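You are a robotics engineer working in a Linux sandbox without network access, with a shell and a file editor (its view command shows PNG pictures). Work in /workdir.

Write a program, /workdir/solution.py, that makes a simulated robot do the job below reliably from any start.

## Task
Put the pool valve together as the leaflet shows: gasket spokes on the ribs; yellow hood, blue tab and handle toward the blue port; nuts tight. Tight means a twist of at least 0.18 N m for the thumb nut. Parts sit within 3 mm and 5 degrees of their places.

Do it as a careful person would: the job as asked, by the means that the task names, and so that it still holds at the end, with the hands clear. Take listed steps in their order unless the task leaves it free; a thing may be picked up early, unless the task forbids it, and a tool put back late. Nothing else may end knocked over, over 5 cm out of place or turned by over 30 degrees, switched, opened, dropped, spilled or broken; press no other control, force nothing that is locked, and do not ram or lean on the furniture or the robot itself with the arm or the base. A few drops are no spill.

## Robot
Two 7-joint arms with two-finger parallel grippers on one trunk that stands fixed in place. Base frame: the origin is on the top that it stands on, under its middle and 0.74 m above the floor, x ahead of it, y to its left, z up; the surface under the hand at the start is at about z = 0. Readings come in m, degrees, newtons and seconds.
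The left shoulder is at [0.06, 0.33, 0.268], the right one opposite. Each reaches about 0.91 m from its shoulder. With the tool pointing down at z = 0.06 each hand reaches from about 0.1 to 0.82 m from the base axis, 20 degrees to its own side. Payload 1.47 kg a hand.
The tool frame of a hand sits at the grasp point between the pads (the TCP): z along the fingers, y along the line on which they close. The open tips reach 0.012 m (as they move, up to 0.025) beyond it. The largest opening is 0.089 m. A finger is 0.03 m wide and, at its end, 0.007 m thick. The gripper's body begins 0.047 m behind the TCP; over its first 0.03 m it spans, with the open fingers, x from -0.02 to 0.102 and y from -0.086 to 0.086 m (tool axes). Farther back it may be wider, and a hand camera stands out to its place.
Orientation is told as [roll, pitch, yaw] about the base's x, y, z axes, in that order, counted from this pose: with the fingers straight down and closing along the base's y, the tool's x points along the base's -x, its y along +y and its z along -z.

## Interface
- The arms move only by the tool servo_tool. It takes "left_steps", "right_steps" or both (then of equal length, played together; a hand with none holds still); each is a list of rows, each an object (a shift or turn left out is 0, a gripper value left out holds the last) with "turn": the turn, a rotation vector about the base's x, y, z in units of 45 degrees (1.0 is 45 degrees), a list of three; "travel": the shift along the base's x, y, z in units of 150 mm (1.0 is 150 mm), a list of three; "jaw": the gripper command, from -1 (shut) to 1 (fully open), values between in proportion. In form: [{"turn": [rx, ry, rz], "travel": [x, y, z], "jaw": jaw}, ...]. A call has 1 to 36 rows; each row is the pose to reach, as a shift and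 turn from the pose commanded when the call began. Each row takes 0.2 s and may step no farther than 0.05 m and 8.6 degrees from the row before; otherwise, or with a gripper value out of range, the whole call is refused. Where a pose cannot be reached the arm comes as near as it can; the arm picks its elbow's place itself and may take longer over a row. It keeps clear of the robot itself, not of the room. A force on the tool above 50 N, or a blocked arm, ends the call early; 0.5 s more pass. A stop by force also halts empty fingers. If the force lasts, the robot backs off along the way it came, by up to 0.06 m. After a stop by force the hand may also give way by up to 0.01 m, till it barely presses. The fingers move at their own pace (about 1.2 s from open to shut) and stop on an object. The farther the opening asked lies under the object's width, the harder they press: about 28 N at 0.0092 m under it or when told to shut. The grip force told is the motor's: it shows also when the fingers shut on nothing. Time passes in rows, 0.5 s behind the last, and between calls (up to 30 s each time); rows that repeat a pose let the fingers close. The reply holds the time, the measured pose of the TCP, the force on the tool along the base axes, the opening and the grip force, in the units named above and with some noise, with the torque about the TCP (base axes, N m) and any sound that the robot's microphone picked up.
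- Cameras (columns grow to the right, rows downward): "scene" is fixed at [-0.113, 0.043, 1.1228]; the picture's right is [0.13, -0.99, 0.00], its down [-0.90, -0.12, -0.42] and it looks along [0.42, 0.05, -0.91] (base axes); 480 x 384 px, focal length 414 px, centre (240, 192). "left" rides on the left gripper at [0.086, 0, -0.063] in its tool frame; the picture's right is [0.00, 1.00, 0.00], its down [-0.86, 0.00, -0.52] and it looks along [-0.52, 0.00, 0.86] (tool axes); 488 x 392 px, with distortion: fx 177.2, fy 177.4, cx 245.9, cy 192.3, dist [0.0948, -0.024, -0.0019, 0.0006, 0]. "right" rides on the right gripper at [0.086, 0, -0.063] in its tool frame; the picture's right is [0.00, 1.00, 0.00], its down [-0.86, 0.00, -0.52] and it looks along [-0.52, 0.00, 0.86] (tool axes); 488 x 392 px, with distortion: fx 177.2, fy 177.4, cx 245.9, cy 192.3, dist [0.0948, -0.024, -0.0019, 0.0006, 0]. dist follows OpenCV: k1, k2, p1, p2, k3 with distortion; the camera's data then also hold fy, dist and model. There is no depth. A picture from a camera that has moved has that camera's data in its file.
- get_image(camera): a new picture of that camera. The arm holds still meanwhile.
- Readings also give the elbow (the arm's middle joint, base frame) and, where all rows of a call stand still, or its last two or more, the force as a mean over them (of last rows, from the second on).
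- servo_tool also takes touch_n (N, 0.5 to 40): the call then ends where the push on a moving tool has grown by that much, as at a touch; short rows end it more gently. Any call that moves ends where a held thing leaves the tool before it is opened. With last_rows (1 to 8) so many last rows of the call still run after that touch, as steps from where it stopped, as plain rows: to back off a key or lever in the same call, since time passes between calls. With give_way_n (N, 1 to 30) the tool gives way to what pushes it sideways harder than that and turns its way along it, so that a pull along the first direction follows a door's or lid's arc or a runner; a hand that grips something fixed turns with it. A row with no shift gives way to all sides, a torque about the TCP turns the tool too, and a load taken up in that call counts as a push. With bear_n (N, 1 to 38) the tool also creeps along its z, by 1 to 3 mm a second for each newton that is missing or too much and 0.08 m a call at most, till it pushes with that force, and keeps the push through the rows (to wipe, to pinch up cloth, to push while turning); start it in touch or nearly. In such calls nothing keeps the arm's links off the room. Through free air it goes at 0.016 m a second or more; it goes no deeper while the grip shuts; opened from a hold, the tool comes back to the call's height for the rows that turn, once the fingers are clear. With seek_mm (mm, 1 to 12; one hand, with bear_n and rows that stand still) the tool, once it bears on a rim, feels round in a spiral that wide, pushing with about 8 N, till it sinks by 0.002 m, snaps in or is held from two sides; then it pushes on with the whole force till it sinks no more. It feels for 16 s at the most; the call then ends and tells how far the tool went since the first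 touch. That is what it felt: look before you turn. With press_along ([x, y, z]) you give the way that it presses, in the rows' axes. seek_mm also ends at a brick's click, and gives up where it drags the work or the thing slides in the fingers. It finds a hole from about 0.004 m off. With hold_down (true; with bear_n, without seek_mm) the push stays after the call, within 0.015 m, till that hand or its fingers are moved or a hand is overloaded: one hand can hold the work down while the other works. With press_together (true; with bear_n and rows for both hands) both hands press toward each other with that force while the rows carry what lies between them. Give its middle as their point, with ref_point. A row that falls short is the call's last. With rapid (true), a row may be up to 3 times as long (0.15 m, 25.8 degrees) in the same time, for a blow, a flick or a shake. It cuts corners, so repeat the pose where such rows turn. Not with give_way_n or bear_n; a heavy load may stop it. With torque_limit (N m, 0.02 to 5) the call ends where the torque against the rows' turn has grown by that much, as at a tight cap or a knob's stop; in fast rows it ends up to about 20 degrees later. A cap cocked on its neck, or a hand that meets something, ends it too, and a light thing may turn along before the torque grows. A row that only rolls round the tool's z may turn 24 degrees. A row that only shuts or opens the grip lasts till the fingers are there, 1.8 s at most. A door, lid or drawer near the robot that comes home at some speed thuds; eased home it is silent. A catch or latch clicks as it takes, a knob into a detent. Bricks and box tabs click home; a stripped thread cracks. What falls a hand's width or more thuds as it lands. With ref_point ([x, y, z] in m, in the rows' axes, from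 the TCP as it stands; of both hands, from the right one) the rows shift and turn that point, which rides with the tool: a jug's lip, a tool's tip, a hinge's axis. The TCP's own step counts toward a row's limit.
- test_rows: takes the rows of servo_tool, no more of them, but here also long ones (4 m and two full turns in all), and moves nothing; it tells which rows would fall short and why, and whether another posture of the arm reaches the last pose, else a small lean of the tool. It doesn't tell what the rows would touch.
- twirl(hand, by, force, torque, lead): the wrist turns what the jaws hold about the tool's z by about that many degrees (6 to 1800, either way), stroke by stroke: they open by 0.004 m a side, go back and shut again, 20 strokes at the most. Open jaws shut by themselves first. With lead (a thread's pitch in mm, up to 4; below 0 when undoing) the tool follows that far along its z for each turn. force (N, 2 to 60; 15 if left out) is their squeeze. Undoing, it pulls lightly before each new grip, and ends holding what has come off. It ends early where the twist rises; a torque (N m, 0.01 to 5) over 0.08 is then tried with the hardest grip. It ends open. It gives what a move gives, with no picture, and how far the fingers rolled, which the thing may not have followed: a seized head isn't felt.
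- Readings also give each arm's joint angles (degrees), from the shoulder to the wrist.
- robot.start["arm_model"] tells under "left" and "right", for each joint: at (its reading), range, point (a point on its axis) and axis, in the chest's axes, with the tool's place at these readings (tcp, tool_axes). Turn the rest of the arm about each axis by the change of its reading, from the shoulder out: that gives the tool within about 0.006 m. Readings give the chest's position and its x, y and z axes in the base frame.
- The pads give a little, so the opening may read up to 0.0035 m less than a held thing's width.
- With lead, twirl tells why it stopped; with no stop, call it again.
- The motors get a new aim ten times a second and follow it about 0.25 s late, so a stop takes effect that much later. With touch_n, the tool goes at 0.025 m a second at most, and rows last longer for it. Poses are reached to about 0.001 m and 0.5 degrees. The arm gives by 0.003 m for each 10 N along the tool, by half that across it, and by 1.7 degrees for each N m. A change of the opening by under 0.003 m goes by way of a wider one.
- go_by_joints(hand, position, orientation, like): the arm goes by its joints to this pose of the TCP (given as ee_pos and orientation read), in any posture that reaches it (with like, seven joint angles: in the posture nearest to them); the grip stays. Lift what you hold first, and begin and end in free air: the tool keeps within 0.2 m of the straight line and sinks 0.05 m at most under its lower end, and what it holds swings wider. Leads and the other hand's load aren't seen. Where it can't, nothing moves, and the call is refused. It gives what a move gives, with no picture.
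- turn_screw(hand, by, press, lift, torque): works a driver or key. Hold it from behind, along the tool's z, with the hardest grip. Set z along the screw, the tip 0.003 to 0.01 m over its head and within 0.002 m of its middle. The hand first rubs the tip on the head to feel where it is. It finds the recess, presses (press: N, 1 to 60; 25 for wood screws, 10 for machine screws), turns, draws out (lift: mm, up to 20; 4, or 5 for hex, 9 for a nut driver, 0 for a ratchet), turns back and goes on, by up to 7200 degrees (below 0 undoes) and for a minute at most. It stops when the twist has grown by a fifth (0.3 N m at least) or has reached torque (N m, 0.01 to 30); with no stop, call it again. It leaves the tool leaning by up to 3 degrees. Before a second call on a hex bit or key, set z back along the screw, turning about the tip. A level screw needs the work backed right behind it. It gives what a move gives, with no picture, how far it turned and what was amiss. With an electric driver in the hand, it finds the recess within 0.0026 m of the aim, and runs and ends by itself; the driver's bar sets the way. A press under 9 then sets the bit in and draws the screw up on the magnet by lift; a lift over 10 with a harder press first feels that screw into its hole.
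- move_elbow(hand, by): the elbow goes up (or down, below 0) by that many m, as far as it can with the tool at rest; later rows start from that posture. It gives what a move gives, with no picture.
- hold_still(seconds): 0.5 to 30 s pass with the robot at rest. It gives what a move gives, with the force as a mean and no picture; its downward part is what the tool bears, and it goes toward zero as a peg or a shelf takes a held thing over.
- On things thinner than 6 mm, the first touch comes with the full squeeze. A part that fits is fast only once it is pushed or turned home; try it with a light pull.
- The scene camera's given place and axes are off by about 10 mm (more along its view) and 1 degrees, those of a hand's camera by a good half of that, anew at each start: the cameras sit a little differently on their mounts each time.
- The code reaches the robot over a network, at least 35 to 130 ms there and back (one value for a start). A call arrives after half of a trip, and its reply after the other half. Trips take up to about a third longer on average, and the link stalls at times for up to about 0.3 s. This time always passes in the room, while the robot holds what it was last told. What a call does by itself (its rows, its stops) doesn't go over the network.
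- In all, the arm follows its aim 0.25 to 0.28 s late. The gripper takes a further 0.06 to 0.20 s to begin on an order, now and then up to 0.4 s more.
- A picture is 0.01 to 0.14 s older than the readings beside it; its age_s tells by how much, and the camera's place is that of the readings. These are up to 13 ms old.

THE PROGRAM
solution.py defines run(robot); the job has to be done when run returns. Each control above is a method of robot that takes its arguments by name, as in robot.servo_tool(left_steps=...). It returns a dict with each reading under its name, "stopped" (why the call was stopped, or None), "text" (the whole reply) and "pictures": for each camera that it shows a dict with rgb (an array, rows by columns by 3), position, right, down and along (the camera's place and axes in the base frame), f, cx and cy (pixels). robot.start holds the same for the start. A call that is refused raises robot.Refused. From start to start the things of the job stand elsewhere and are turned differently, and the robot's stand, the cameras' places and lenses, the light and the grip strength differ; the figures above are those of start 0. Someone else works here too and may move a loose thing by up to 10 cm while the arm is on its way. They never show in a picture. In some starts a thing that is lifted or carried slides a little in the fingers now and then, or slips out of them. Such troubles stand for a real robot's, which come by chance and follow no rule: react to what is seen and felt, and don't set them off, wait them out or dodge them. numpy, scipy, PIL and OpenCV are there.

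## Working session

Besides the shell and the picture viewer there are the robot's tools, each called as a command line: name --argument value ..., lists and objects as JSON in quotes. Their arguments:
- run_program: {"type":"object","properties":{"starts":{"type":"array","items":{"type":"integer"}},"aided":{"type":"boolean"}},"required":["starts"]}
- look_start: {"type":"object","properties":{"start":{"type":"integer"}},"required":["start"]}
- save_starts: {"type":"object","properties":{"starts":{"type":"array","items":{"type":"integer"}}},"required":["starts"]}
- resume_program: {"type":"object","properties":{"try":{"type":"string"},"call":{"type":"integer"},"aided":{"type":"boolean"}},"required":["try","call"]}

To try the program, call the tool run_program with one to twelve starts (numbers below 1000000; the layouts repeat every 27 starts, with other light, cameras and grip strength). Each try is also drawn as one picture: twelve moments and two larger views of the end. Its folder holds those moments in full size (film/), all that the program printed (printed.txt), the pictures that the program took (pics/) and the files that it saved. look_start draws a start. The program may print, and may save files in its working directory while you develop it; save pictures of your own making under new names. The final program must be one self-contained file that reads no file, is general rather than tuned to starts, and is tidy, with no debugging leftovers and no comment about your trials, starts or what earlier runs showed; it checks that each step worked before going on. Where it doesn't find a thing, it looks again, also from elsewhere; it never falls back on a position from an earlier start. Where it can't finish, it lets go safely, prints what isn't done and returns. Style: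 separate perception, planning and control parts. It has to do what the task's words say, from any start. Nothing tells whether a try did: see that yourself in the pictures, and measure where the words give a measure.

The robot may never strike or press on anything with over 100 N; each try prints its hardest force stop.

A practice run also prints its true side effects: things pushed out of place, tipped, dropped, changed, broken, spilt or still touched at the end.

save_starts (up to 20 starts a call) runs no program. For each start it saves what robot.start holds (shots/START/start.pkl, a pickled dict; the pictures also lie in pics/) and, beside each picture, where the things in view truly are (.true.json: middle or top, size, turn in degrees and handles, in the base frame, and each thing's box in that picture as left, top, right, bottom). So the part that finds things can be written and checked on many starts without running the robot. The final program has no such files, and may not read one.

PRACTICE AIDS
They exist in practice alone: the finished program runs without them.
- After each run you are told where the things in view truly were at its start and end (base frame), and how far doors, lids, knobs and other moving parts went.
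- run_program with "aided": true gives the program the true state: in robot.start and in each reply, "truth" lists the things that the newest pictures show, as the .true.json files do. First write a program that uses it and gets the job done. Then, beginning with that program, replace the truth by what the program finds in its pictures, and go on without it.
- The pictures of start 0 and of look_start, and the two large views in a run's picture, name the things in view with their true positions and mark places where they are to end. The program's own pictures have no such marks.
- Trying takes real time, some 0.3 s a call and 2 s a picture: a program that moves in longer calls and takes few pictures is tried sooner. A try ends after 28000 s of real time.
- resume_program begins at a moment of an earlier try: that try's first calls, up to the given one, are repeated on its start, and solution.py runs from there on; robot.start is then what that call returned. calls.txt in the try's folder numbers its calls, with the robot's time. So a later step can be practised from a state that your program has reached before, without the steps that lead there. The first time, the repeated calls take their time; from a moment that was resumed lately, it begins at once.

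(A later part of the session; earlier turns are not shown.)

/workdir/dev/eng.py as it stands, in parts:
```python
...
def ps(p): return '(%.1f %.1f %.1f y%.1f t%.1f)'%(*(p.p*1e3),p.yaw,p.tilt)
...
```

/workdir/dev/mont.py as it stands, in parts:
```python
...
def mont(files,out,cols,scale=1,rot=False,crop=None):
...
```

```bash
cd /workdir; cat src/c_view.py src/d_search.py src/e_scene.py
```

```text
# ======================================================================================
# Perception: pictures, and fitting shapes to them
# ======================================================================================

WORK_AREA = np.array([(0.0, -0.72), (0.74, 0.72)])


def table_grid(box, step, height=0.0):
    xs, ys = (np.arange(low, high, step) for low, high in box.T)
    return np.stack(np.broadcast_arrays(xs[:, None], ys, height), -1)


def sample(image, pixels):
    """Bilinear samples of an image at an array of pixels."""
    flat, width = pixels.reshape(-1, 2), 1024
    padded = np.zeros(((len(flat) // width + 1) * width, 2), np.float32)
    padded[:len(flat)] = flat
    values = cv2.remap(image, padded.reshape(-1, width, 2), None, cv2.INTER_LINEAR, borderMode=cv2.BORDER_REPLICATE)
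    return values.reshape(-1, *image.shape[2:])[:len(flat)].reshape(*pixels.shape[:-1], *image.shape[2:])


def ramp(values, low, high):
    return np.clip((values - low) / (high - low), 0, 1)


class Camera:
    """A hand camera: its true place on the tool, and the tint in which it shows the table."""

    def __init__(self):
        self.mount, self.table_tint = CAMERA, None

    def learn_tint(self, views):
        tints = []
        for view in views:
            points = table_grid(WORK_AREA, 0.02).reshape(-1, 3)
            tints.append(sample(view.tints(), view.project(points[view.sees(points)])))
        tints = np.vstack(tints)
        warm = tints[:, 1] < np.percentile(tints[:, 1], 25) + 0.1
        self.table_tint = np.median(tints[warm], axis=0)

    def find_mount(self, views):
        """Places the camera to a few mm by the dark outline of the open fingers."""
        shape, eye = fingers(round(views[0].gap, 3)), CAMERA.p
        points, tangents = shape.outline(eye)
        out = unit(np.cross(tangents, points - eye))
        ahead, behind = (np.isfinite(shape.cast(eye, points + s * MM * out - eye)[0]) for s in (1, -1))
        rim = (ahead != behind) & (points[:, 2] > -0.02)
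        points, out = points[rim], np.where(ahead[rim, None], -out[rim], out[rim])
        light = np.log(np.max([view.image.mean(2) for view in views], axis=0) + 10)
        best = np.zeros(3)
        for spans, steps, width in (((16, 16, 42), (2, 2, 3), 2.0), ((3, 3, 5), (0.5, 0.5, 1), 0.8)):
            axes = [np.arange(-span, span + 0.01, step) * MM for span, step in zip(spans, steps)]
            shifts = best + np.stack(np.meshgrid(*axes), -1).reshape(-1, 3)
            smooth = cv2.GaussianBlur(light, (0, 0), width)
            outside, inside = (sample(smooth, views[0].project(
                CAMERA.inv(points + s * width * MM * out) - shifts[:, None], Pose())) for s in (1, -1))
            best = shifts[(np.clip(outside - inside, -0.5, 0.5).mean(1) - 0.3 * inside.std(1)).argmax()]
        self.mount = CAMERA @ Pose(best)


class View:
    """One picture of a hand camera, with the pose and opening of that hand."""

    def __init__(self, picture, camera, tool, gap):
        self.image = np.asarray(picture["rgb"], np.float32)
        self.focal = np.array([picture["f"], picture.get("fy", picture["f"])])
        self.centre = np.array([picture["cx"], picture["cy"]]) - 0.5
        self.lens = picture.get("dist", [0.0] * 5)
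        self.size = np.array(self.image.shape[1::-1])
        self.camera, self.tool, self.gap, self.masks = camera, tool, gap, {}

    @property
    def eye(self):
        return self.tool @ self.camera.mount

    def project(self, points, eye=None):
        """Pixels of base-frame points; those out of the lens's field land far outside."""
        eye = eye or self.eye
        local = (points - eye.p) @ eye.R
        depth = np.maximum(local[..., 2], 1e-4)
        x, y = local[..., 0] / depth, local[..., 1] / depth
        r2 = np.minimum(x * x + y * y, 3.5)
        k1, k2, p1, p2, k3 = self.lens
        radial = 1 + r2 * (k1 + r2 * (k2 + r2 * k3))
        bent = np.stack([x * radial + 2 * p1 * x * y + p2 * (r2 + 2 * x * x),
                         y * radial + 2 * p2 * x * y + p1 * (r2 + 2 * y * y)], -1)
        return np.where((r2 < 3.5)[..., None], bent * self.focal + self.centre, -1e3)

    def sees(self, points, screens=(), past_fingers=True):
        """Which points lie in the picture and behind neither the own gripper nor a (shape, pose) screen."""
        pixels, eye = self.project(points), self.eye.p
        seen = ((pixels > 2) & (pixels < self.size - 3)).all(-1)
        rays = points - eye
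        gripper = [(fingers(round(self.gap, 3)), self.tool, -0.7 * MM)] if past_fingers else []
        for shape, pose, shrink in gripper + [(shape, pose, 0.2 * MM) for shape, pose in screens]:
            centre = pose(shape.middle) - eye
            along = np.clip(rays @ centre / (rays * rays).sum(1), 0, 1)
            near = seen & (np.linalg.norm(along[:, None] * rays - centre, axis=1) < shape.radius)
            if near.any():
                seen[near] = shape.cast(pose.inv(eye), rays[near] @ pose.R, shrink)[0] > 0.995
        return seen

    def tints(self):
        """Per pixel the logarithms of red over green, of blue over red, and of green."""
        red, green, blue = cv2.split(np.log(cv2.GaussianBlur(self.image, (0, 0), 0.5) + 4))
        return cv2.merge([red - green, blue - red, green])

    def likeness(self, colour):
        """Per pixel, from 0 to 1, how much it looks like that colour next to the table's."""
        if colour not in self.masks:
            redness, coolness, light = cv2.split(self.tints() - self.camera.table_tint)
            red, blue = ramp(redness, 0.35, 0.55), ramp(coolness, 0.85, 1.15)
            neutral, gold = ramp(coolness, 0.22, 0.42) * (1 - blue), ramp(coolness, -0.12, -0.3) * (1 - red)
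            self.masks[colour] = {
                "red": red, "blue": blue, "grey": neutral, "steel": neutral, "brass": gold, "yellow": gold,
                "white": neutral * ramp(light, -0.6, -0.15),
                "black": ramp(coolness, 0.12, 0.32) * (1 - blue) * ramp(light, -0.1, -0.5),
                "beige": ramp(coolness, 0.06, 0.13) * ramp(coolness, 0.42, 0.3),
                "table": ramp(np.abs(coolness), 0.15, 0.08)}[colour].astype(np.float32)
        return self.masks[colour]


class Trace:
    """The edges of a shape that one view should show, and the contrast found across them."""

    STEP = 0.5

    def __init__(self, shape, pose, view, screens, reach):
        self.view, eye = view, pose.inv(view.eye.p)
        points, tangents = shape.outline(eye)
        keep = np.flatnonzero(view.sees(pose(points), screens))
        keep = keep[shape.cast(eye, points[keep] - eye, 0.15 * MM)[0] > 0.99]
        pixels = view.project(pose(points[keep]))
        along = view.project(pose(points[keep] + MM * tangents[keep])) - pixels
        distinct = np.linalg.norm(along, axis=1) > 0.1
        self.points, self.pixels, along = points[keep[distinct]], pixels[distinct], unit(along[distinct])
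        self.normals = along @ [[0, 1], [-1, 0]]
        steps = np.arange(-reach - 1, reach + 1.01, self.STEP)
        across = self.pixels[:, None] + steps[:, None] * self.normals[:, None]
        profile = sum(sample(view.image, across + s * along[:, None]) for s in (-1, 0, 1)) / 3
        change = np.linalg.norm(profile[:, 2:] - profile[:, :-2], axis=2)
        self.contrast = change / np.sqrt(profile.sum((1, 2))[:, None] / (3 * len(steps)) + 30)
        self.offsets = steps[1:-1]

    def errors(self, pose, eye=None):
        """How far the shape's edges at this pose lie from where the trace was laid."""
        return ((self.view.project(pose(self.points), eye) - self.pixels) * self.normals).sum(1)

    def match(self, expected, spread):
        """Per point how far the strongest near edge lies from the expected place, and its weight."""
        left, middle, right = self.contrast[:, :-2], self.contrast[:, 1:-1], self.contrast[:, 2:]
        apart = (self.offsets[1:-1] - expected[:, None]) / spread
        merit = np.where((middle >= left) & (middle > right), np.sqrt(middle) * np.exp(-0.5 * apart ** 2), 0)
        rows, best = np.arange(len(merit)), merit.argmax(1)
        a, b, c = left[rows, best], middle[rows, best], right[rows, best]
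        found = self.offsets[1:-1][best] + self.STEP * np.clip(0.5 * (c - a) / (2 * b - a - c + 1e-9), -1, 1)
        miss = found - expected
        return miss, (merit[rows, best] > 0) * b ** 2 / (b ** 2 + 0.64) / (1 + (2 * miss / spread) ** 2)


def slopes(function, step=1e-5):
    """A function's value at six zeros, and its derivatives there."""
    value = function(np.zeros(6))
    return value, np.stack([(function(step * e) - value) / step for e in np.eye(6)], 1)


def stiffness(slack, axes=np.eye(3)):
    """How firmly a guess is held that may be off by `slack` (three mm, three degrees) in these axes."""
    turn = np.kron(np.eye(2), axes)
    return turn @ np.diag(1 / (np.multiply(slack, [MM] * 3 + [np.radians(1)] * 3)) ** 2) @ turn.T


def fit(shape, guess, views, firmness, screens=(), spreads=(2.5, 1.5, 0.8), cameras=()):
    """The pose near `guess` at which the shape's edges match the views, and the share of edges found.

    The mounts of the given cameras are corrected along with it.
    """
    pose, mounts, support = guess, [camera.mount for camera in cameras], 0.0
    for spread in spreads:
        traces = [Trace(shape, pose, view, screens, np.ceil(2.5 * spread)) for view in views]
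        for _ in range(2):
            normal = block_diag(firmness, *[stiffness((2, 2, 3, 1, 1, 1), CAMERA.R)] * len(cameras))
            pairs = [(pose, guess)] + [(camera.mount, mount) for camera, mount in zip(cameras, mounts)]
            pull = normal @ np.hstack([np.r_[b.p - a.p, np.radians(turn_between(a.R, b.R))] for a, b in pairs])
            weights = []
            for trace in traces:
                view = trace.view
                expected, by_pose = slopes(lambda s: trace.errors(pose.nudged(s)))
                jacobian = np.hstack([by_pose] + [
                    slopes(lambda s: trace.errors(pose, view.tool @ camera.mount.nudged(s)))[1]
                    if camera is view.camera else 0 * by_pose for camera in cameras])
                miss, weight = trace.match(expected, spread)
                weights.append(weight)
                weighted = jacobian.T * weight / (0.3 * spread) ** 2 / np.sqrt(1 + len(miss) / 10)
                normal, pull = normal + weighted @ jacobian, pull + weighted @ miss
            step = np.linalg.solve(normal, pull).reshape(-1, 6)
            pose, support = pose.nudged(step[0]), np.hstack(weights).sum() / (len(np.hstack(weights)) + 10)
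            for camera, correction in zip(cameras, step[1:]):
                camera.mount = camera.mount.nudged(correction)
    return pose, support

# ======================================================================================
# Perception: finding things by their colours
# ======================================================================================

PROBES = np.array([polar(np.sqrt((i + 0.5) / 500), 137.508 * i) for i in range(500)])
NO_SHIFT = np.zeros((1, 3))
ON_TABLE = stiffness((15, 15, 4, 5, 5, 25))
MAP_STEP = 0.004


def square(centre, half):
    return np.array([np.subtract(centre[:2], half), np.add(centre[:2], 1.001 * half)])


def table_map(views, colour, box, height, screens):
    """How much each place at this height shows the colour in the views, and the places."""
    grid = table_grid(box, MAP_STEP, height)
    coarse = grid[1::3, 1::3]
    points = coarse.reshape(-1, 3)
    total, weights = np.zeros(grid.shape[:2]), np.full(grid.shape[:2], 1e-3)
    for view in views:
        seen = view.sees(points, screens) / np.linalg.norm(points - view.eye.p, axis=1) ** 3
        weight = cv2.erode(cv2.resize(seen.reshape(coarse.shape[:2]), grid.shape[1::-1],
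                                      interpolation=cv2.INTER_NEAREST), np.ones((3, 3)))
        total, weights = total + weight * sample(view.likeness(colour), view.project(grid)), weights + weight
    return total / weights, grid


class Table:
    """The outline of the table top, and the wooden rests that stand on it."""

    def __init__(self, views, screens):
        shown, grid = table_map(views, "table", WORK_AREA, 0.0, screens)
        patches = cv2.connectedComponents(cv2.erode((shown > 0.6).astype(np.uint8), np.ones((3, 3))))[1]
        sizes = np.bincount(patches.ravel())
        self.sides = ConvexHull(grid[(patches > 0) & (sizes[patches] > 500)][:, :2]).equations
        wood = cv2.morphologyEx((table_map(views, "beige", WORK_AREA, 0.012, screens)[0] > 0.45).astype(np.uint8),
                                cv2.MORPH_OPEN, np.ones((2, 2)))
        self.rest_distances = (cv2.distanceTransform(1 - wood, cv2.DIST_L2, 3) * MAP_STEP).astype(np.float32)

    def inside(self, points):
        """How far within the table's edge the points lie."""
        return -(points[..., :2] @ self.sides[:, :2].T + self.sides[:, 2]).max(-1)

    def from_rests(self, points):
        return sample(self.rest_distances, (points[..., 1::-1] - WORK_AREA[0, ::-1]) / MAP_STEP)


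class Finder:
    """Looks for things in some views, among the (shape, pose) screens that are known already."""

    def __init__(self, views, screens, table):
        self.views, self.screens, self.table = views, screens, table

    def nearest(self, shape, place, count):
        """A finder with only the views that show most of a place, from nearest."""
        points = place + 0.7 * shape.radius * np.c_[PROBES[::25], np.zeros(20)] + (0, 0, 0.01)
        merits = [view.sees(points, self.screens).mean() ** 2 / np.linalg.norm(view.eye.p - place) for view in self.views]
        return Finder([self.views[i] for i in np.argsort(merits)[::-1][:count]], self.screens, self.table)

    def blobs(self, kind, box):
        """Places where the kind's colour stands out in a patch of about its size, plainest first."""
        size = min(kind.shape.radius, 0.12) / MAP_STEP
        height = min(kind.resting_poses[0](kind.shape.middle)[2], 0.03)
        shown, grid = table_map(self.views, kind.colour, box, height, self.screens)
        shown *= self.table.inside(grid) > 0
        relief = cv2.GaussianBlur(shown, (0, 0), 0.4 * size) - 0.9 * cv2.GaussianBlur(shown, (0, 0), 1.0 * size)
        peaks = np.argwhere((relief == maximum_filter(relief, int(size) + 1)) & (relief > 0.03))
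        return [grid[tuple(at)] * (1, 1, 0) for at in sorted(peaks, key=lambda at: -relief[tuple(at)])]

    def colour_match(self, kind, pose, view, shifts):
        """Per shift of a thing how well its area agrees with its colour's, and how much of it is in sight."""
        shape, eye, centre = kind.shape, view.eye.p, pose(kind.shape.middle)
        across = unit(np.cross(centre - eye, (0.31, 0.53, 0.19)))
        probes = centre + 1.25 * shape.radius * PROBES @ [across, unit(np.cross(centre - eye, across))]
        if kind.mark:
            corners = next(solid.corners for solid in shape.solids if solid.colour == kind.mark)
            probes = np.vstack([probes, pose((2 * corners + corners.mean(0)) / 3)])
        rays = probes - eye
        reach, solid = shape.cast(pose.inv(eye), rays @ pose.R)
        points = eye + np.where(solid < 0, eye[2] / np.maximum(-rays[:, 2], 1e-3), reach)[:, None] * rays
        seen = view.sees(points, self.screens) & ((solid >= 0) | (self.table.inside(points) > 0))
        colours = np.array([s.colour for s in shape.solids] + ["none"])[solid]
        own = (colours == kind.colour) & (np.arange(len(probes)) < len(PROBES))
        pixels, moves = view.project(probes), view.project(centre + shifts) - view.project(centre)

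        def shown(colour, group):
            return sample(view.likeness(colour), pixels[seen & group] + moves[:, None]).sum(1), (seen & group).sum()

        (inside, area), (outside, around) = shown(kind.colour, own), shown(kind.colour, solid < 0)
        match = inside / (area + 0.5 * outside + 1) * (1 - outside / (around + 10))
        if kind.mark:
            marked, mark_area = shown(kind.mark, colours == kind.mark)
            match *= 0.4 + 0.6 * (marked + 0.5) / (mark_area + 1)
        return match, area / max(own.sum(), 1)

    def agreement(self, kind, pose, shifts=NO_SHIFT):
        """The colour match over all views; what none of them shows well counts for little."""
        matches, shares = zip(*[self.colour_match(kind, pose, view, shifts) for view in self.views])
        return np.square(shares) @ matches / max(np.square(shares).sum(), 0.25)

    def best_shift(self, kind, pose, reach):
        shifts = table_grid(square((0, 0), reach), reach / 4).reshape(-1, 3)
        match = self.agreement(kind, pose, shifts)
        return match.max(), pose.shifted(shifts[match.argmax()])

    def sight(self, kind, pose, firmness=ON_TABLE, spreads=(2.5, 1.5, 0.8)):
        """Fits a thing near a pose; gives a rating from 0 to 1 of whether it is truly there, and the pose."""
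        pose, support = fit(kind.shape, pose, self.views, firmness, self.screens, spreads)
        return self.agreement(kind, pose)[0] * np.sqrt(min(1, 0.2 + 1.6 * support)), pose

    def has_room(self, kind, pose):
        inner = pose(0.8 * kind.shape.corners[::3] + 0.2 * kind.shape.middle)
        return all(shape.distance(at.inv(inner)).min() > -2 * MM for shape, at in self.screens)

    def examine(self, kind, place):
        """The best sighting of a thing that rests about a place."""
        reach, best = min(0.45 * kind.shape.radius, 0.1), (0.0, Pose(place))
        first, near = self.nearest(kind.shape, place, 1), self.nearest(kind.shape, place, 3)
        guesses = [first.best_shift(kind, pose.shifted(place), reach) for pose in kind.resting_poses]
        for match, pose in sorted(guesses, key=lambda guess: -guess[0])[:4]:
            if match > 0.15:
                turns = (0,) if kind.shape.radius < 0.02 else np.array([0, -1, 1]) * kind.yaw_step / 3
                _, pose = max((near.best_shift(kind, pose.turned(rotation(Z, turn), pose(kind.shape.middle)), reach / 3)
                               for turn in turns), key=lambda guess: guess[0])
                rating, pose = near.sight(kind, pose)
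                if rating > best[0] and self.has_room(kind, pose):
                    best = rating, pose
        return best

    def search(self, kind, box=WORK_AREA, count=1):
        """(rating, pose) of the likeliest things of a kind that rest within a box, best first."""
        sightings = []
        for place in self.blobs(kind, box)[:count + 5]:
            if sum(rating > kind.sure for rating, _ in sightings) < count:
                sightings.append(self.examine(kind, place))
        distinct = []
        for rating, pose in sorted(sightings, key=lambda sighting: -sighting[0]):
            middle = pose(kind.shape.middle)
            if all(np.linalg.norm(middle - other(kind.shape.middle)) > kind.shape.radius for _, other in distinct):
                distinct.append((rating, pose))
        return distinct

# ======================================================================================
# Perception: what is where
# ======================================================================================

STOCK = {"leaflet": 1, "body": 1, "cover": 1, "rotor": 1, "gasket": 1, "handle": 1, "nut": 4, "washer": 1, "spring": 1, "pin": 1}
LOOK_ALIKES = (("leaflet",), ("body",), ("cover",), ("rotor",), ("gasket",), ("handle",), ("nut",), ("washer", "spring", "pin"))
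FAINT = 0.3


class Thing:
    def __init__(self, kind, pose):
        self.kind, self.pose, self.placed = kind, pose, False

    @property
    def middle(self):
        return self.pose(self.kind.shape.middle)


class Scene:
    """The things found so far, each where it was last seen."""

    def __init__(self, shoulders):
        self.fixtures = [(POLE, Pose())] + [(ARM_BASE, upright(*shoulder[:2])) for shoulder in shoulders]
        self.things, self.table = [], None

    def all(self, name):
        return [thing for thing in self.things if thing.kind.name == name]

    def one(self, name):
        return self.all(name)[0]

    def missing(self, names=STOCK):
        return [name for name in names if len(self.all(name)) < STOCK[name]]

    def solids(self, *without):
        return self.fixtures + [(thing.kind.shape, thing.pose) for thing in self.things if thing not in without]

    def finder(self, views, *without):
        return Finder(views, self.solids(*without), self.table)

    def take_stock(self, views, names=STOCK, box=WORK_AREA):
        """Adds those of the missing things that the views show."""
        for group in LOOK_ALIKES:
            sightings = [(rating, Thing(KINDS[name], pose)) for name in self.missing(names) if name in group
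                         for rating, pose in self.finder(views).search(KINDS[name], box, STOCK[name] - len(self.all(name)))]
            for rating, thing in sorted(sightings, key=lambda sighting: -sighting[0]):
                taken = any(np.linalg.norm(thing.middle - other.middle) < 0.02 for other in self.things
                            if other.kind.name in group)
                note("stock", thing.kind.name, round(rating, 2), thing.pose, taken)
                if rating > FAINT and not taken and self.missing([thing.kind.name]):
                    self.things.append(thing)

    def calibrate(self, views):
        """Fits the valve body and the cameras' mounts together; gives the share of edges found."""
        body, cameras = self.one("body"), list({id(view.camera): view.camera for view in views}.values())
        body.pose, support = fit(BODY, upright(*body.pose.p[:2], 0, body.pose.yaw), views,
                                 stiffness((10, 10, 0.3, 0.02, 0.02, 5)), self.solids(body), (5, 3, 2, 1.2, 0.8, 0.7), cameras)
        return support
```

```bash
cd /workdir; cat src/f_reach.py src/h_arm.py src/j_job.py; for f in dev/build.py dev/devtail.py dev/eng.py dev/mont.py dev/t2.py; do echo "#### $f"; cat $f; done; ls runs/008_start10 runs/004_start0; ls shots/0 shots/0/pics
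```

```text
# ======================================================================================
# Planning: where the arms can go, and by which way
# ======================================================================================


def stack(poses):
    return np.array([pose.p for pose in poses]), np.array([pose.R for pose in poses])


def facing(place, yaw, pitch=0.0):
    """A tool pose with the camera looking toward `yaw`; a positive pitch makes it look more steeply down."""
    return Pose(place, rotation(Z, yaw) @ rotation(Y, pitch) @ DOWN)


def aimed_at(target, distance, yaw, pitch=0.0):
    """The tool pose that has a target in the middle of the picture."""
    tool = facing((0, 0, 0), yaw, pitch)
    return tool.shifted(target - (tool @ CAMERA)(distance * Z))


def drawn_back(tool, by):
    return tool.shifted(-by * tool.R[:, 2])


class Linkage:
    """The joints of one arm."""

    def __init__(self, model, chest):
        self.zero, self.range = np.array(model["at"]), np.array(model["range"])
        self.points, self.axes = chest(model["point"]), unit(np.array(model["axis"]) @ chest.R.T)
        self.tool, self.shoulder = chest @ Pose(model["tcp"], np.array(model["tool_axes"]).T), self.points[0]

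    def forward(self, joints):
        """For rows of joint angles the tool's places and axes, and each joint's place and axis."""
        turns = np.radians(joints - self.zero)[..., None] * self.axes
        turns = Rotation.from_rotvec(turns.reshape(-1, 3)).as_matrix().reshape(-1, 7, 3, 3)
        R, p, points, axes = np.tile(np.eye(3), (len(turns), 1, 1)), 0, [], []
        for i in range(7):
            points.append(R @ self.points[i] + p)
            axes.append(R @ self.axes[i])
            R = R @ turns[:, i]
            p = points[-1] - R @ self.points[i]
        return R @ self.tool.p + p, R @ self.tool.R, np.stack(points, 1), np.stack(axes, 1)

    def solve(self, poses):
        """Joint angles with the elbow up for tool poses, and how many degrees they leave to a limit."""
        p, R = stack(poses)
        out = p - 0.2 * R[:, :, 2] - self.shoulder
        heading = np.degrees(np.arctan2(out[:, 1], out[:, 0]))
        joints = np.tile([0.0, 0, 0, 110, 0, 70, 0], (len(p), 1))
        joints[:, 0] = heading * np.sign(self.axes[0, 2])
        _, near, _, axes = self.forward(joints)
        joints[:, 6] = np.einsum("ni,ni->n", Rotation.from_matrix(R @ near.transpose(0, 2, 1)).as_rotvec(True), axes[:, 6])
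        for _ in range(40):
            at, near, points, axes = self.forward(joints)
            error = np.c_[p - at, 0.2 * Rotation.from_matrix(R @ near.transpose(0, 2, 1)).as_rotvec()]
            jacobian = np.concatenate([np.cross(axes, at[:, None] - points), 0.2 * axes], 2)
            upright_elbow = -0.3 * np.radians(joints) * (0, 0, 1, 0, 0.2, 0, 0)
            rest = error - np.einsum("nji,nj->ni", jacobian, upright_elbow)
            gram = jacobian.transpose(0, 2, 1) @ jacobian + 1e-5 * np.eye(6)
            step = np.degrees(upright_elbow + (jacobian @ np.linalg.solve(gram, rest[..., None]))[..., 0])
            joints = joints + step * 20 / np.maximum(np.abs(step).max(1, keepdims=True), 20)
            joints[:, 6] = wrap(joints[:, 6])
            joints[:, :6] = np.clip(joints[:, :6], *self.range[:6].T)
            if np.abs(step).max() < 0.1:
                break
        room = np.minimum(joints - self.range[:, 0], self.range[:, 1] - joints).min(1)
        return joints, np.where(np.linalg.norm(error, axis=1) < MM, room, -1)

    def balls(self, joints):
        """Centres and radii of balls that cover the wrist, the forearm and the elbow."""
        points = self.forward(joints)[2]
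        elbow, wrist, flange = points[:, 3], points[:, 5], points[:, 6]
        centres = [flange, (flange + wrist) / 2] + [wrist + share * (elbow - wrist) for share in (0, 0.25, 0.5, 0.75, 1)]
        return np.stack(centres, 1), np.array([45, 62, 55, 55, 55, 60, 70]) * MM


@lru_cache(maxsize=None)
def hand_balls(gap):
    """Centres in the tool frame and radii of balls that cover the gripper and its camera."""
    inner, tip, balls = gap / 2 / MM, tip_reach(gap) / MM, []
    for s in (-1, 1):
        balls += [(x, s * (inner + y), tip - z, 0) for x in (-15, -7.5, 0, 7.5, 15) for y in (0, 7.5) for z in (0, 8, 20, 34)]
        balls += [(x, s * (inner + 12.5), tip - z, 0) for x in (-9, 0, 9) for z in (9, 24)]
        balls += [(x, s * (inner + 11), tip - 46, 8) for x in (-8, 8)]
        balls += [(0, s * (inner + 19), tip - 53, 10), (0, s * (inner + 26), tip - 61, 10), (0, s * (inner / 2 + 30), -65, 14)]
    balls += [(0, y, -69, 22) for y in (-30, -15, 0, 15, 30)] + [(0, 0, z, 48) for z in (-110, -145, -180)]
    balls += [(86, 0, -65, 21), (65, 0, -92, 14), (-35, 0, -100, 26)]
    balls = np.array(balls) * MM
    return balls[:, :3], balls[:, 3]


def clearances(centres, radii, obstacles, enough=0.04):
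    """Per row of balls the least distance to the (shape, pose) obstacles, counted up to `enough`."""
    result = np.full(centres.shape[:2], enough)
    radii = np.broadcast_to(radii, result.shape)
    for shape, pose in obstacles:
        local = pose.inv(centres)
        box = np.maximum(local - shape.corners.max(0), shape.corners.min(0) - local).max(2)
        near = box - radii < enough
        if near.any():
            distance = np.maximum(shape.distance(local[near]), box[near])
            result[near] = np.minimum(result[near], distance - radii[near])
    return result.min(1)


def carried(poses, points):
    """Tool-frame points at each of the tool poses."""
    p, R = stack(poses)
    return points @ R.transpose(0, 2, 1) + p[:, None]


def hand_clearances(poses, gap, obstacles):
    centres, radii = hand_balls(round(gap, 3))
    return clearances(carried(poses, centres), radii, obstacles)


def hand_heights(poses, gap):
    centres, radii = hand_balls(round(gap, 3))
    return (carried(poses, centres)[..., 2] - radii).min(1)


def arm_room(linkage, poses, obstacles):
    """Per tool pose the degrees left to a joint's limit; below zero where the arm cannot be there."""
    joints, room = linkage.solve(poses)
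    centres, radii = linkage.balls(joints)
    free = (clearances(centres, radii, obstacles) > 0.01) & ((centres[..., 2] - radii).min(1) > 0.045)
    return np.where(free, room, -1)


def swing(linkage, start, goal, gap, load, obstacles):
    """A way between two tool poses: up, round by the joints as low as is safe, and down.

    `load` holds tool-frame points of what is carried. Gives the poses on the way and the
    joint angles at the two ends of the swing.
    """
    centres, radii = hand_balls(round(gap, 3))
    centres, radii = np.vstack([centres, load]), np.r_[radii, np.zeros(len(load))]
    shares, best = np.linspace(0, 1, 25), (-np.inf, None, None)
    for height in np.arange(min(start.p[2], goal.p[2]), max(start.p[2], goal.p[2], 0.42) + 0.01, 0.02):
        ends = [pose.shifted(Z * max(0, height - pose.p[2])) for pose in (start, goal)]
        joints = linkage.solve(ends)[0]
        between = joints[0] + shares[:, None] * (joints[1] - joints[0])
        p, R = linkage.forward(between)[:2]
        p[:, 2] = ends[0].p[2] + shares * (ends[1].p[2] - ends[0].p[2])
        way = [ends[0]] + [Pose(*pose) for pose in zip(p[1:-1], R[1:-1])] + [ends[1]]
        points = carried(way, centres)
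        free = np.minimum.reduce([clearances(points, radii, obstacles), clearances(*linkage.balls(between), obstacles),
                                  (points[..., 2] - radii).min(1) - RESTS_TOP])
        from_ends = np.linalg.norm(points - points[[0, -1], None], axis=3).max(2)
        wanted = np.minimum(0.025, (free[[0, -1], None] - 0.002 + 0.1 * from_ends).min(0))
        spare = (free - wanted).min()
        if spare > best[0]:
            best = spare, way + [goal], joints
        if spare >= 0:
            break
    return best[1:]

# ======================================================================================
# Control: one arm
# ======================================================================================


def spaced(start, waypoints, speed):
    """Poses for the rows of a move through waypoints, gentle at both ends; speed is in m/s."""
    poses = [start] + list(waypoints)
    costs = [max(np.linalg.norm(b.p - a.p) / (0.2 * speed), np.linalg.norm(turn_between(a.R, b.R)) / 8.2, 1e-6)
             for a, b in zip(poses, poses[1:])]
    marks = np.r_[0, np.cumsum(costs)]
    paces = np.ones(int(np.ceil(marks[-1])) + (marks[-1] > 2))
    paces[[0, -1]] = 0.5
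    times = np.minimum(np.cumsum(paces) / paces.sum() * marks[-1], marks[-1])
    p, R = stack(poses)
    places = np.stack([np.interp(times, marks, axis) for axis in p.T], 1)
    return [Pose(*pose) for pose in zip(places, Slerp(marks, Rotation.from_matrix(R))(times).as_matrix())]


class Arm:
    """One arm with its gripper and camera, and its latest readings."""

    def __init__(self, robot, side):
        self.robot, self.side, self.camera, self.jaw = robot, side, Camera(), 1.0
        chest = Pose(robot.start["chest position"], np.array(robot.start["chest axes"]).T)
        self.linkage = Linkage(robot.start["arm_model"][side], chest)
        self.outward = np.sign(self.linkage.shoulder[1])
        self.read(robot.start)

    def read(self, reply):
        reading = {name[len(self.side) + 1:]: value for name, value in reply.items() if name.startswith(self.side + "_")}
        self.tool = Pose(reading["ee_pos"], Rotation.from_euler("xyz", reading["orientation"], True).as_matrix() @ DOWN)
        self.gap, self.joints = max(reading["finger_gap"], 0.0), np.array(reading["joint angles"])
        self.force = np.array(reading.get("mean force", reading["contact_force"]))
        self.torque, self.stopped, self.text = np.array(reading["torque"]), reply["stopped"], reply["text"]
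        return not self.stopped

    def play(self, poses, **options):
        """Runs rows to these poses, counted from where the tool is; False if something stopped them."""
        origin = self.tool
        while poses:
            turns = np.array([turn_between(origin.R, pose.R) for pose in poses[:36]])
            count = int(np.cumprod(np.linalg.norm(turns, axis=1) < 170).sum())
            rows = [{"travel": ((pose.p - origin.p) / 0.15).tolist(), "turn": (turn / 45).tolist(), "jaw": self.jaw}
                    for pose, turn in zip(poses[:count], turns)]
            if not self.read(self.robot.servo_tool(**{self.side + "_steps": rows}, **options)):
                return False
            origin, poses = poses[count - 1], poses[count:]
        return True

    def move(self, *waypoints, speed=0.2, **options):
        return self.play(spaced(self.tool, waypoints, speed), **options)

    def off(self, pose):
        """How far the tool is from a pose, in m and degrees."""
        return np.linalg.norm(pose.p - self.tool.p), np.linalg.norm(turn_between(self.tool.R, pose.R))

    def go_by_joints(self, pose, joints):
        angles = Rotation.from_matrix(pose.R @ DOWN).as_euler("xyz", True)
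        try:
            return self.read(self.robot.go_by_joints(
                hand=self.side, position=pose.p.tolist(), orientation=angles.tolist(), like=joints.tolist()))
        except self.robot.Refused:
            return False

    def aim_fingers(self, gap):
        """Sets the opening that the fingers take during the next rows."""
        self.jaw = float(np.clip(2 * gap / FULL_GAP - 1, -1, 1))

    def set_fingers(self, gap):
        self.aim_fingers(gap)
        return self.play([self.tool])

    def rest(self, seconds=0.5):
        self.read(self.robot.hold_still(seconds=seconds))

    def look(self):
        self.rest()
        return View(self.robot.get_image(camera=self.side)["pictures"][self.side], self.camera, self.tool, self.gap)

class Unfinished(Exception):
    pass


class Workplace:
    def __init__(self, robot):
        self.robot = robot
        self.arms = [Arm(robot, side) for side in ("left", "right")]
        self.scene = Scene([arm.linkage.shoulder for arm in self.arms])

    def travel(self, arm, goal):
        way, joints = swing(arm.linkage, arm.tool, goal, arm.gap, np.zeros((0, 3)), self.scene.solids())
        if np.abs(arm.joints - joints[0]).max() > 25 and arm.go_by_joints(way[-2], joints[1]):
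            way = way[-1:]
        arm.move(*way, speed=0.24)
        note("travel", arm.side, goal, np.round(arm.off(goal), 4), arm.joints, joints[1].round(), arm.stopped)

    def survey_pose(self, arm, heading, radius=0.4):
        heading *= arm.outward
        return facing((*(arm.linkage.shoulder[:2] + polar(radius, heading)), 0.3), heading + 180)

    def survey(self):
        views = []
        for arm in self.arms:
            own = [View(self.robot.start["pictures"][arm.side], arm.camera, arm.tool, arm.gap)]
            for heading in (-35, 10, 60):
                self.travel(arm, self.survey_pose(arm, heading))
                own.append(arm.look())
            arm.camera.find_mount(own)
            arm.camera.learn_tint(own)
            views += own
        self.scene.table = Table(views, self.scene.solids())
        self.scene.take_stock(views, ("leaflet", "body"))
        centre, close = self.scene.one("body").pose((0, 0, 0.07)), []
        for arm in self.arms[::-1]:
            out = centre - arm.linkage.shoulder
            heading = np.degrees(np.arctan2(out[1], out[0]))
            for turn, pitch in ((135, 0), (45, -15), (-45, 10), (-135, 25))[::int(arm.outward)]:
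                self.travel(arm, aimed_at(centre, 0.19, heading + 180 + turn, pitch))
                close.append(arm.look())
            if arm is self.arms[1]:
                self.travel(arm, self.survey_pose(arm, 60))
        note("calibrated", self.scene.calibrate(close), self.scene.one("body").pose)
        views += close
        self.scene.table = Table(views, self.scene.solids())
        self.scene.take_stock(views)


def run(robot):
    Workplace(robot).survey()
#### dev/build.py
import glob,sys,re
src=''.join(open(f).read()+('\n' if i<99 else '') for i,f in enumerate(sorted(glob.glob('/workdir/src/[a-z]_*.py'))))
if 'final' in sys.argv:
    import ast
    lines=src.split('\n'); drop=set()
    for n in ast.walk(ast.parse(src)):
        if isinstance(n,ast.Expr) and isinstance(n.value,ast.Call) and getattr(n.value.func,'id','')=='note': drop|=set(range(n.lineno-1,n.end_lineno))
    src='\n'.join(l for i,l in enumerate(lines) if i not in drop).rstrip()+'\n'
else:
    for extra in sys.argv[1:]: src+=open(extra).read()
    src+=open('/workdir/dev/devtail.py').read()
compile(src,'solution.py','exec'); open('/workdir/solution.py','w').write(src); print(len(src.split('\n')),'lines')
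#### dev/devtail.py


# ---- development only ----
import pickle, time, traceback
_CLOCK = [0.0]
def _ps(a):
    if isinstance(a, Pose): return '(%.1f %.1f %.1f y%.1f t%.1f)' % (*(a.p * 1e3), a.yaw, a.tilt)
    if isinstance(a, (float, np.floating)): return '%.4g' % a
    if isinstance(a, np.ndarray): return np.array2string(a, precision=4 if np.abs(a).max(initial=0) < 1 else 2, suppress_small=True, max_line_width=300)
    return str(a)
def note(*a):
    print('%6.1f' % _CLOCK[0], *[_ps(x) for x in a], flush=True)
class _Recorder:
    def __init__(s, robot):
        s._r = robot; s.start = robot.start; s.Refused = robot.Refused; s._f = open('log.pkl', 'wb'); s._n = 0
        pickle.dump(('start', {}, dict(robot.start)), s._f)
    def __getattr__(s, name):
        def call(**kw):
            s._n += 1
            try: r = getattr(s._r, name)(**kw)
            except s.Refused as e:
                pickle.dump((name, kw, 'REFUSED ' + str(e)), s._f); s._f.flush(); note('REFUSED', s._n, name, e); raise
            pickle.dump((name, kw, dict(r)), s._f); s._f.flush()
            _CLOCK[0] = r.get('clock', _CLOCK[0])
            if name == 'get_image': note('  picture', s._n, kw['camera'])
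            return r
        return call
_run = run
def run(robot):
    t = time.time(); c = time.process_time()
    try: _run(_Recorder(robot))
    except Exception: traceback.print_exc(file=__import__('sys').stdout)
    note('END real', time.time() - t, 'cpu', time.process_time() - c)
#### dev/eng.py
import glob,json,sys,time,pickle
sys.path.append('/workdir/dev')
for _f in sorted(glob.glob('/workdir/src/[a-z]_*.py')): exec(compile(open(_f).read(),_f,'exec'))
from mont import mont
np.set_printoptions(suppress=True,linewidth=200,precision=2)
def tp(r,s): return Pose(r[s+'_ee_pos'],Rotation.from_euler('xyz',r[s+'_orientation'],degrees=True).as_matrix()@np.diag([-1,1,-1]))
def ps(p): return '(%.1f %.1f %.1f y%.1f t%.1f)'%(*(p.p*1e3),p.yaw,p.tilt)
def overlay(v,items,scale=5,pad=12,box=None,gamma=0.8,rot=True,screens=(),dot=14):
    T=[Trace(s,p,v,screens,2) for s,p in items]; px=np.vstack([t.pixels for t in T]+[np.zeros((0,2))])
    if box is None:
        if not len(px): return np.zeros((50,50,3),np.uint8)
        box=[*np.maximum(px.min(0)-pad,0).astype(int),*np.minimum(px.max(0)+pad,v.size).astype(int)]
    im=(255*(v.image[box[1]:box[3],box[0]:box[2],::-1]/255)**gamma).astype(np.uint8)
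    if scale>50: scale=scale/max(im.shape)
    im=cv2.resize(im,None,fx=scale,fy=scale,interpolation=cv2.INTER_CUBIC)
    for p in px:
        q=((p-box[:2]+0.5)*scale-0.5); cv2.circle(im,tuple((q*16).astype(int)),dot,(0,255,0),-1,cv2.LINE_AA,4)
    return im[::-1,::-1].copy() if rot else im
FULL=[0,0,488,392]
NAMES={'spoked gasket':'gasket','valve rotor':'rotor','thrust washer':'washer','valve spring':'spring','valve cover':'cover','thumb nut':'nut','valve handle':'handle','handle pin':'pin','leaflet':'leaflet'}
def truth(n):
    T={}
    for f in glob.glob(f'/workdir/shots/{n}/pics/*.true.json'):
        for t in json.load(open(f))['things']: T[t['name'],tuple(t['centre'])]=t
    return list(T.values())
#### dev/mont.py
import sys,cv2,numpy as np
def mont(files,out,cols,scale=1,rot=False,crop=None):
    ims=[]
    for f in files:
        im=cv2.imread(f) if isinstance(f,str) else f
        if crop: im=im[crop[1]:crop[3],crop[0]:crop[2]]
        if rot: im=im[::-1,::-1]
        im=cv2.resize(im,None,fx=scale,fy=scale,interpolation=cv2.INTER_CUBIC if scale>1 else cv2.INTER_AREA)
        if isinstance(f,str): cv2.putText(im,f.split('/')[-1][:-4],(3,14),0,0.5,(255,0,255),1)
        ims.append(im)
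    h=max(i.shape[0] for i in ims); w=max(i.shape[1] for i in ims)
    ims=[cv2.copyMakeBorder(i,0,h-i.shape[0],0,w-i.shape[1],0) for i in ims]
    while len(ims)%cols: ims.append(ims[0]*0)
    cv2.imwrite(out,np.vstack([np.hstack(ims[k:k+cols]) for k in range(0,len(ims),cols)]))
#### dev/t2.py
from eng import *
r=pickle.load(open('/workdir/shots/0/start.pkl','rb'))
class R: start=r
for s in ('left','right'):
    a=Arm(R,s); print(a.joints,a.linkage.solve([a.tool]))
    t=time.time(); P=[facing(a.linkage.shoulder*[1,1,0]+[*polar(.4,0),.05],y) for y in range(0,360,30)]; q,room=a.linkage.solve(P); print(time.time()-t,np.c_[q,room].round())
    t=time.time(); w,j=swing(a.linkage,P[2],facing([.34,.1,.16],90),.04,np.zeros((0,3)),[(BODY,upright(.34,.1))]); print(time.time()-t,[round(x.p[2],3) for x in w][::4],len(spaced(P[2],w,.2)))
runs/004_start0:
calls.txt
film.png
printed.txt
solution.py

runs/008_start10:
calls.txt
film.png
log.pkl
printed.txt
solution.py
shots/0:
pics
start.pkl

shots/0/pics:
000_left.json
000_left.png
000_left.true.json
000_right.json
000_right.png
000_right.true.json
000_scene.json
000_scene.png
000_scene.true.json
```

View /workdir/runs/008_start10/film.png

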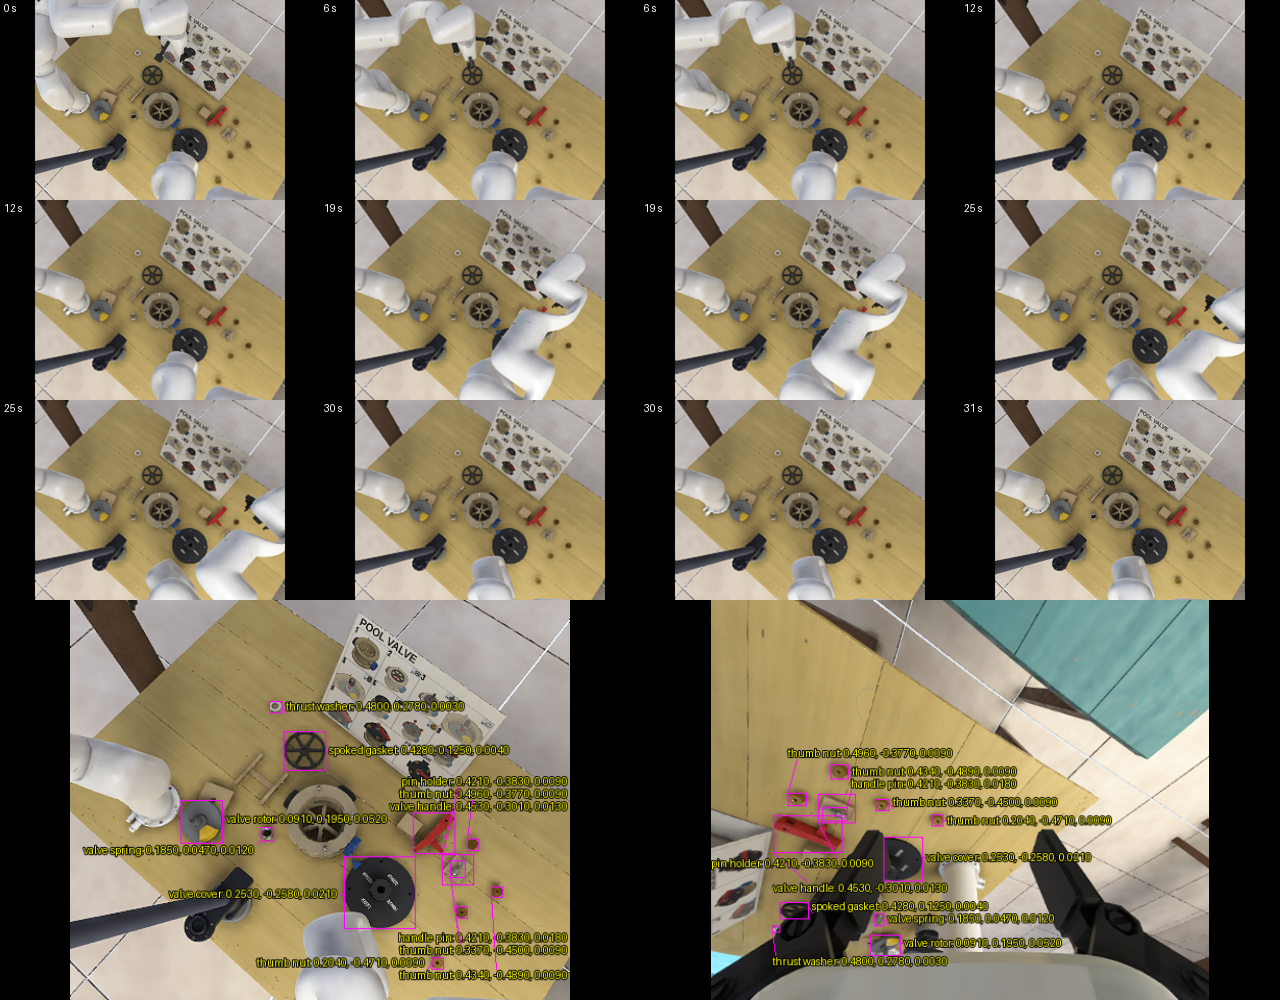

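```bash
cd /workdir; cat runs/008_start10/printed.txt | head -60; cat runs/008_start10/calls.txt | head -40; cat shots/0/pics/000_scene.true.json | head -c 2500
```

```text
   4.5 travel left (387.7 100.5 300.0 y-35.0 t180.0) [0.0007 0.1414] [ 18.8 -15.9  14.3 121.1   3.9  74.3  -3.5] [ 35. -15.  -0. 121.  -0.  74.  -0.] None
   5.6   picture 3 left
   8.8 travel left (453.9 399.4 300.0 y10.0 t180.0) [0.0009 0.3162] [ -2.4 -15.2  -6.7 120.6  -1.7  74.8   1.5] [-10. -15.  -0. 121.  -0.  74.  -0.] None
   9.9   picture 6 left
  12.4 travel left (260.0 676.3 300.0 y60.0 t180.0) [ 0.09 17.77] [-19.4 -16.7 -21.1 120.9 -11.   75.6   6. ] [-60. -15.  -0. 121.  -0.  74.  -0.] stopped in row 9 (left hand): the force on the tool passed its limit at 69 N (the readings are from after the stop); the commanded pose is now the measured one
  13.5   picture 9 left
  21.1 travel right (387.7 -100.7 300.0 y35.0 t180.0) [0.0006 0.3743] [ -3.  -18.5  33.  120.5   9.9  75.5  -9.1] [ 35. -15.  -0. 121.   0.  74.  -0.] None
  22.2   picture 13 right
  26.3 travel right (453.9 -399.6 300.0 y-10.0 t180.0) [0.0016 0.1   ] [-10.6 -15.3   0.3 120.8   0.1  74.5  -0.4] [-10. -15.  -0. 121.   0.  74.  -0.] None
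  27.4   picture 17 right
  30.1 travel right (260.0 -676.5 300.0 y-60.0 t180.0) [0.0009 0.2999] [-33.7 -16.9 -23.2 121.   -6.6  74.7   6. ] [-60. -15.  -0. 121.   0.  74.  -0.] None
  31.2   picture 20 right
  31.2 stock leaflet 0.66 (638.1 -52.2 -0.3 y-93.0 t0.7) False
  31.2 stock leaflet 0.3 (162.3 -173.2 -3.5 y141.3 t0.6) False
  31.2 stock body 0.26 (289.0 -44.9 -1.6 y-152.5 t0.6) False
  31.2 stock body 0.07 (80.3 -168.2 0.4 y95.0 t1.0) False
  31.2 stock body 0.06 (156.7 221.4 0.7 y135.8 t0.4) False
  31.2 stock body 0 (324.0 -552.0 0.0 y0.0 t0.0) False
  31.2 stock body 0 (0.0 -496.0 0.0 y0.0 t0.0) False
  31.2 stock body 0 (0.0 424.0 0.0 y0.0 t0.0) False
Traceback (most recent call last):
  File "solution.py", line 1044, in run
    try: _run(_Recorder(robot))
         ~~~~^^^^^^^^^^^^^^^^^^
  File "solution.py", line 1012, in run
    Workplace(robot).survey()
    ~~~~~~~~~~~~~~~~~~~~~~~^^
  File "solution.py", line 996, in survey
    centre, close = self.scene.one("body").pose((0, 0, 0.07)), []
                    ~~~~~~~~~~~~~~^^^^^^^^
  File "solution.py", line 692, in one
    return self.all(name)[0]
           ~~~~~~~~~~~~~~^^^
IndexError: list index out of range
  31.2 END real 49.72 cpu 9.393
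1 4.5 s servo_tool
2 5.6 s hold_still
3 5.7 s get_image
4 8.8 s servo_tool
5 9.9 s hold_still
6 10.1 s get_image
7 12.4 s servo_tool
8 13.5 s hold_still
9 13.7 s get_image
10 19.1 s servo_tool
11 21.1 s servo_tool
12 22.2 s hold_still
13 22.4 s get_image
14 24.7 s go_by_joints
15 26.3 s servo_tool
16 27.4 s hold_still
17 27.6 s get_image
18 30.1 s servo_tool
19 31.2 s hold_still
20 31.3 s get_image
{"time_s": 0.0, "things": [{"name": "spoked gasket", "centre": [0.263, 0.294, 0.016], "size": [0.113, 0.113, 0.008], "yaw": -37.0, "tilt": 7, "foot_top_z": [0.003, 0.028], "box": [152, 213, 191, 251]}, {"name": "thrust washer", "centre": [0.22, 0.024, 0.003], "size": [0.034, 0.034, 0.006], "yaw": 65.0, "tilt": 0, "foot_top_z": [0.0, 0.006], "box": [258, 253, 270, 266]}, {"name": "valve spring", "centre": [0.468, 0.414, 0.012], "size": [0.031, 0.031, 0.024], "yaw": 89.0, "tilt": 0, "foot_top_z": [0.0, 0.024], "box": [141, 159, 152, 171]}, {"name": "valve cover", "centre": [0.236, -0.152, 0.021], "size": [0.192, 0.176, 0.041], "yaw": 110.0, "tilt": 0, "foot_top_z": [0.0, 0.041], "box": [294, 231, 363, 293]}, {"name": "valve handle", "centre": [0.47, 0.216, 0.013], "size": [0.132, 0.025, 0.06], "yaw": -53.0, "tilt": 90, "foot_top_z": [0.0, 0.025], "box": [191, 161, 234, 190]}, {"name": "handle pin", "centre": [0.429, -0.166, 0.018], "size": [0.016, 0.016, 0.047], "yaw": -118.0, "tilt": 90, "foot_top_z": [0.01, 0.026], "box": [330, 191, 340, 205]}, {"name": "thumb nut", "centre": [0.409, -0.441, 0.009], "size": [0.026, 0.026, 0.017], "yaw": -94.0, "tilt": 0, "foot_top_z": [0.0, 0.017], "box": [425, 211, 436, 221]}, {"name": "thumb nut", "centre": [0.525, -0.242, 0.009], "size": [0.026, 0.026, 0.017], "yaw": 28.0, "tilt": 0, "foot_top_z": [0.0, 0.017], "box": [357, 169, 366, 178]},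 {"name": "thumb nut", "centre": [0.442, -0.358, 0.009], "size": [0.026, 0.026, 0.017], "yaw": 146.0, "tilt": 0, "foot_top_z": [0.0, 0.017], "box": [396, 198, 406, 207]}, {"name": "thumb nut", "centre": [0.291, -0.344, 0.009], "size": [0.026, 0.026, 0.017], "yaw": -170.0, "tilt": 0, "foot_top_z": [0.0, 0.017], "box": [392, 245, 403, 256]}, {"name": "leaflet", "centre": [0.676, 0.046, 0.133], "size": [0.42, 0.193, 0.265], "yaw": -86.0, "tilt": 0, "foot_top_z": [0.0, 0.265], "box": [202, 49, 355, 153]}, {"name": "pin holder", "centre": [0.429, -0.166, 0.009], "size": [0.05, 0.06, 0.018], "yaw": -118.0, "tilt": 0, "foot_top_z": [0.0, 0.018], "box": [323, 187, 347, 212]}, {"name": "handle rest", "centre": [0.48, -0.074, 0.017], "size": [0.05, 0.044, 0.033], "yaw": -90.0, "tilt": 0, "foot_top_z": [0.0, 0.033], "box": [296, 169, 315, 189]}]}
```

```bash
cd /workdir; cat >> dev/eng.py <<'EOF'
def note(*a):
    def f(a):
        if isinstance(a,Pose): return ps(a)
        if isinstance(a,(float,np.floating)): return '%.4g'%a
        if isinstance(a,np.ndarray): return np.array2string(a,precision=4 if np.abs(a).max(initial=0)<1 else 2,suppress_small=True,max_line_width=300)
        return str(a)
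    if LOUD[0]: print(*[f(x) for x in a],flush=True)
LOUD=[True]
def load(run):
    f=open(glob.glob(f'/workdir/runs/{run}*/log.pkl')[0],'rb'); L=[]
    while True:
        try: L.append(pickle.load(f))
        except EOFError: return L
EOF
cd dev; cat > t3.py <<'EOF'
from eng import *
L=load('008_start10')
ims=[r['pictures'][kw['camera']]['rgb'][...,::-1] for n,kw,r in L if n=='get_image']
mont([np.ascontiguousarray(i[::-1,::-1]) for i in ims],'/tmp/a.png',3)
# scene pictures of many starts
mont([f'/workdir/shots/{n}/pics/000_scene.png' for n in range(20)],'/tmp/b.png',5,0.65)
EOF
python3 t3.py
```

```text
(no output)
```

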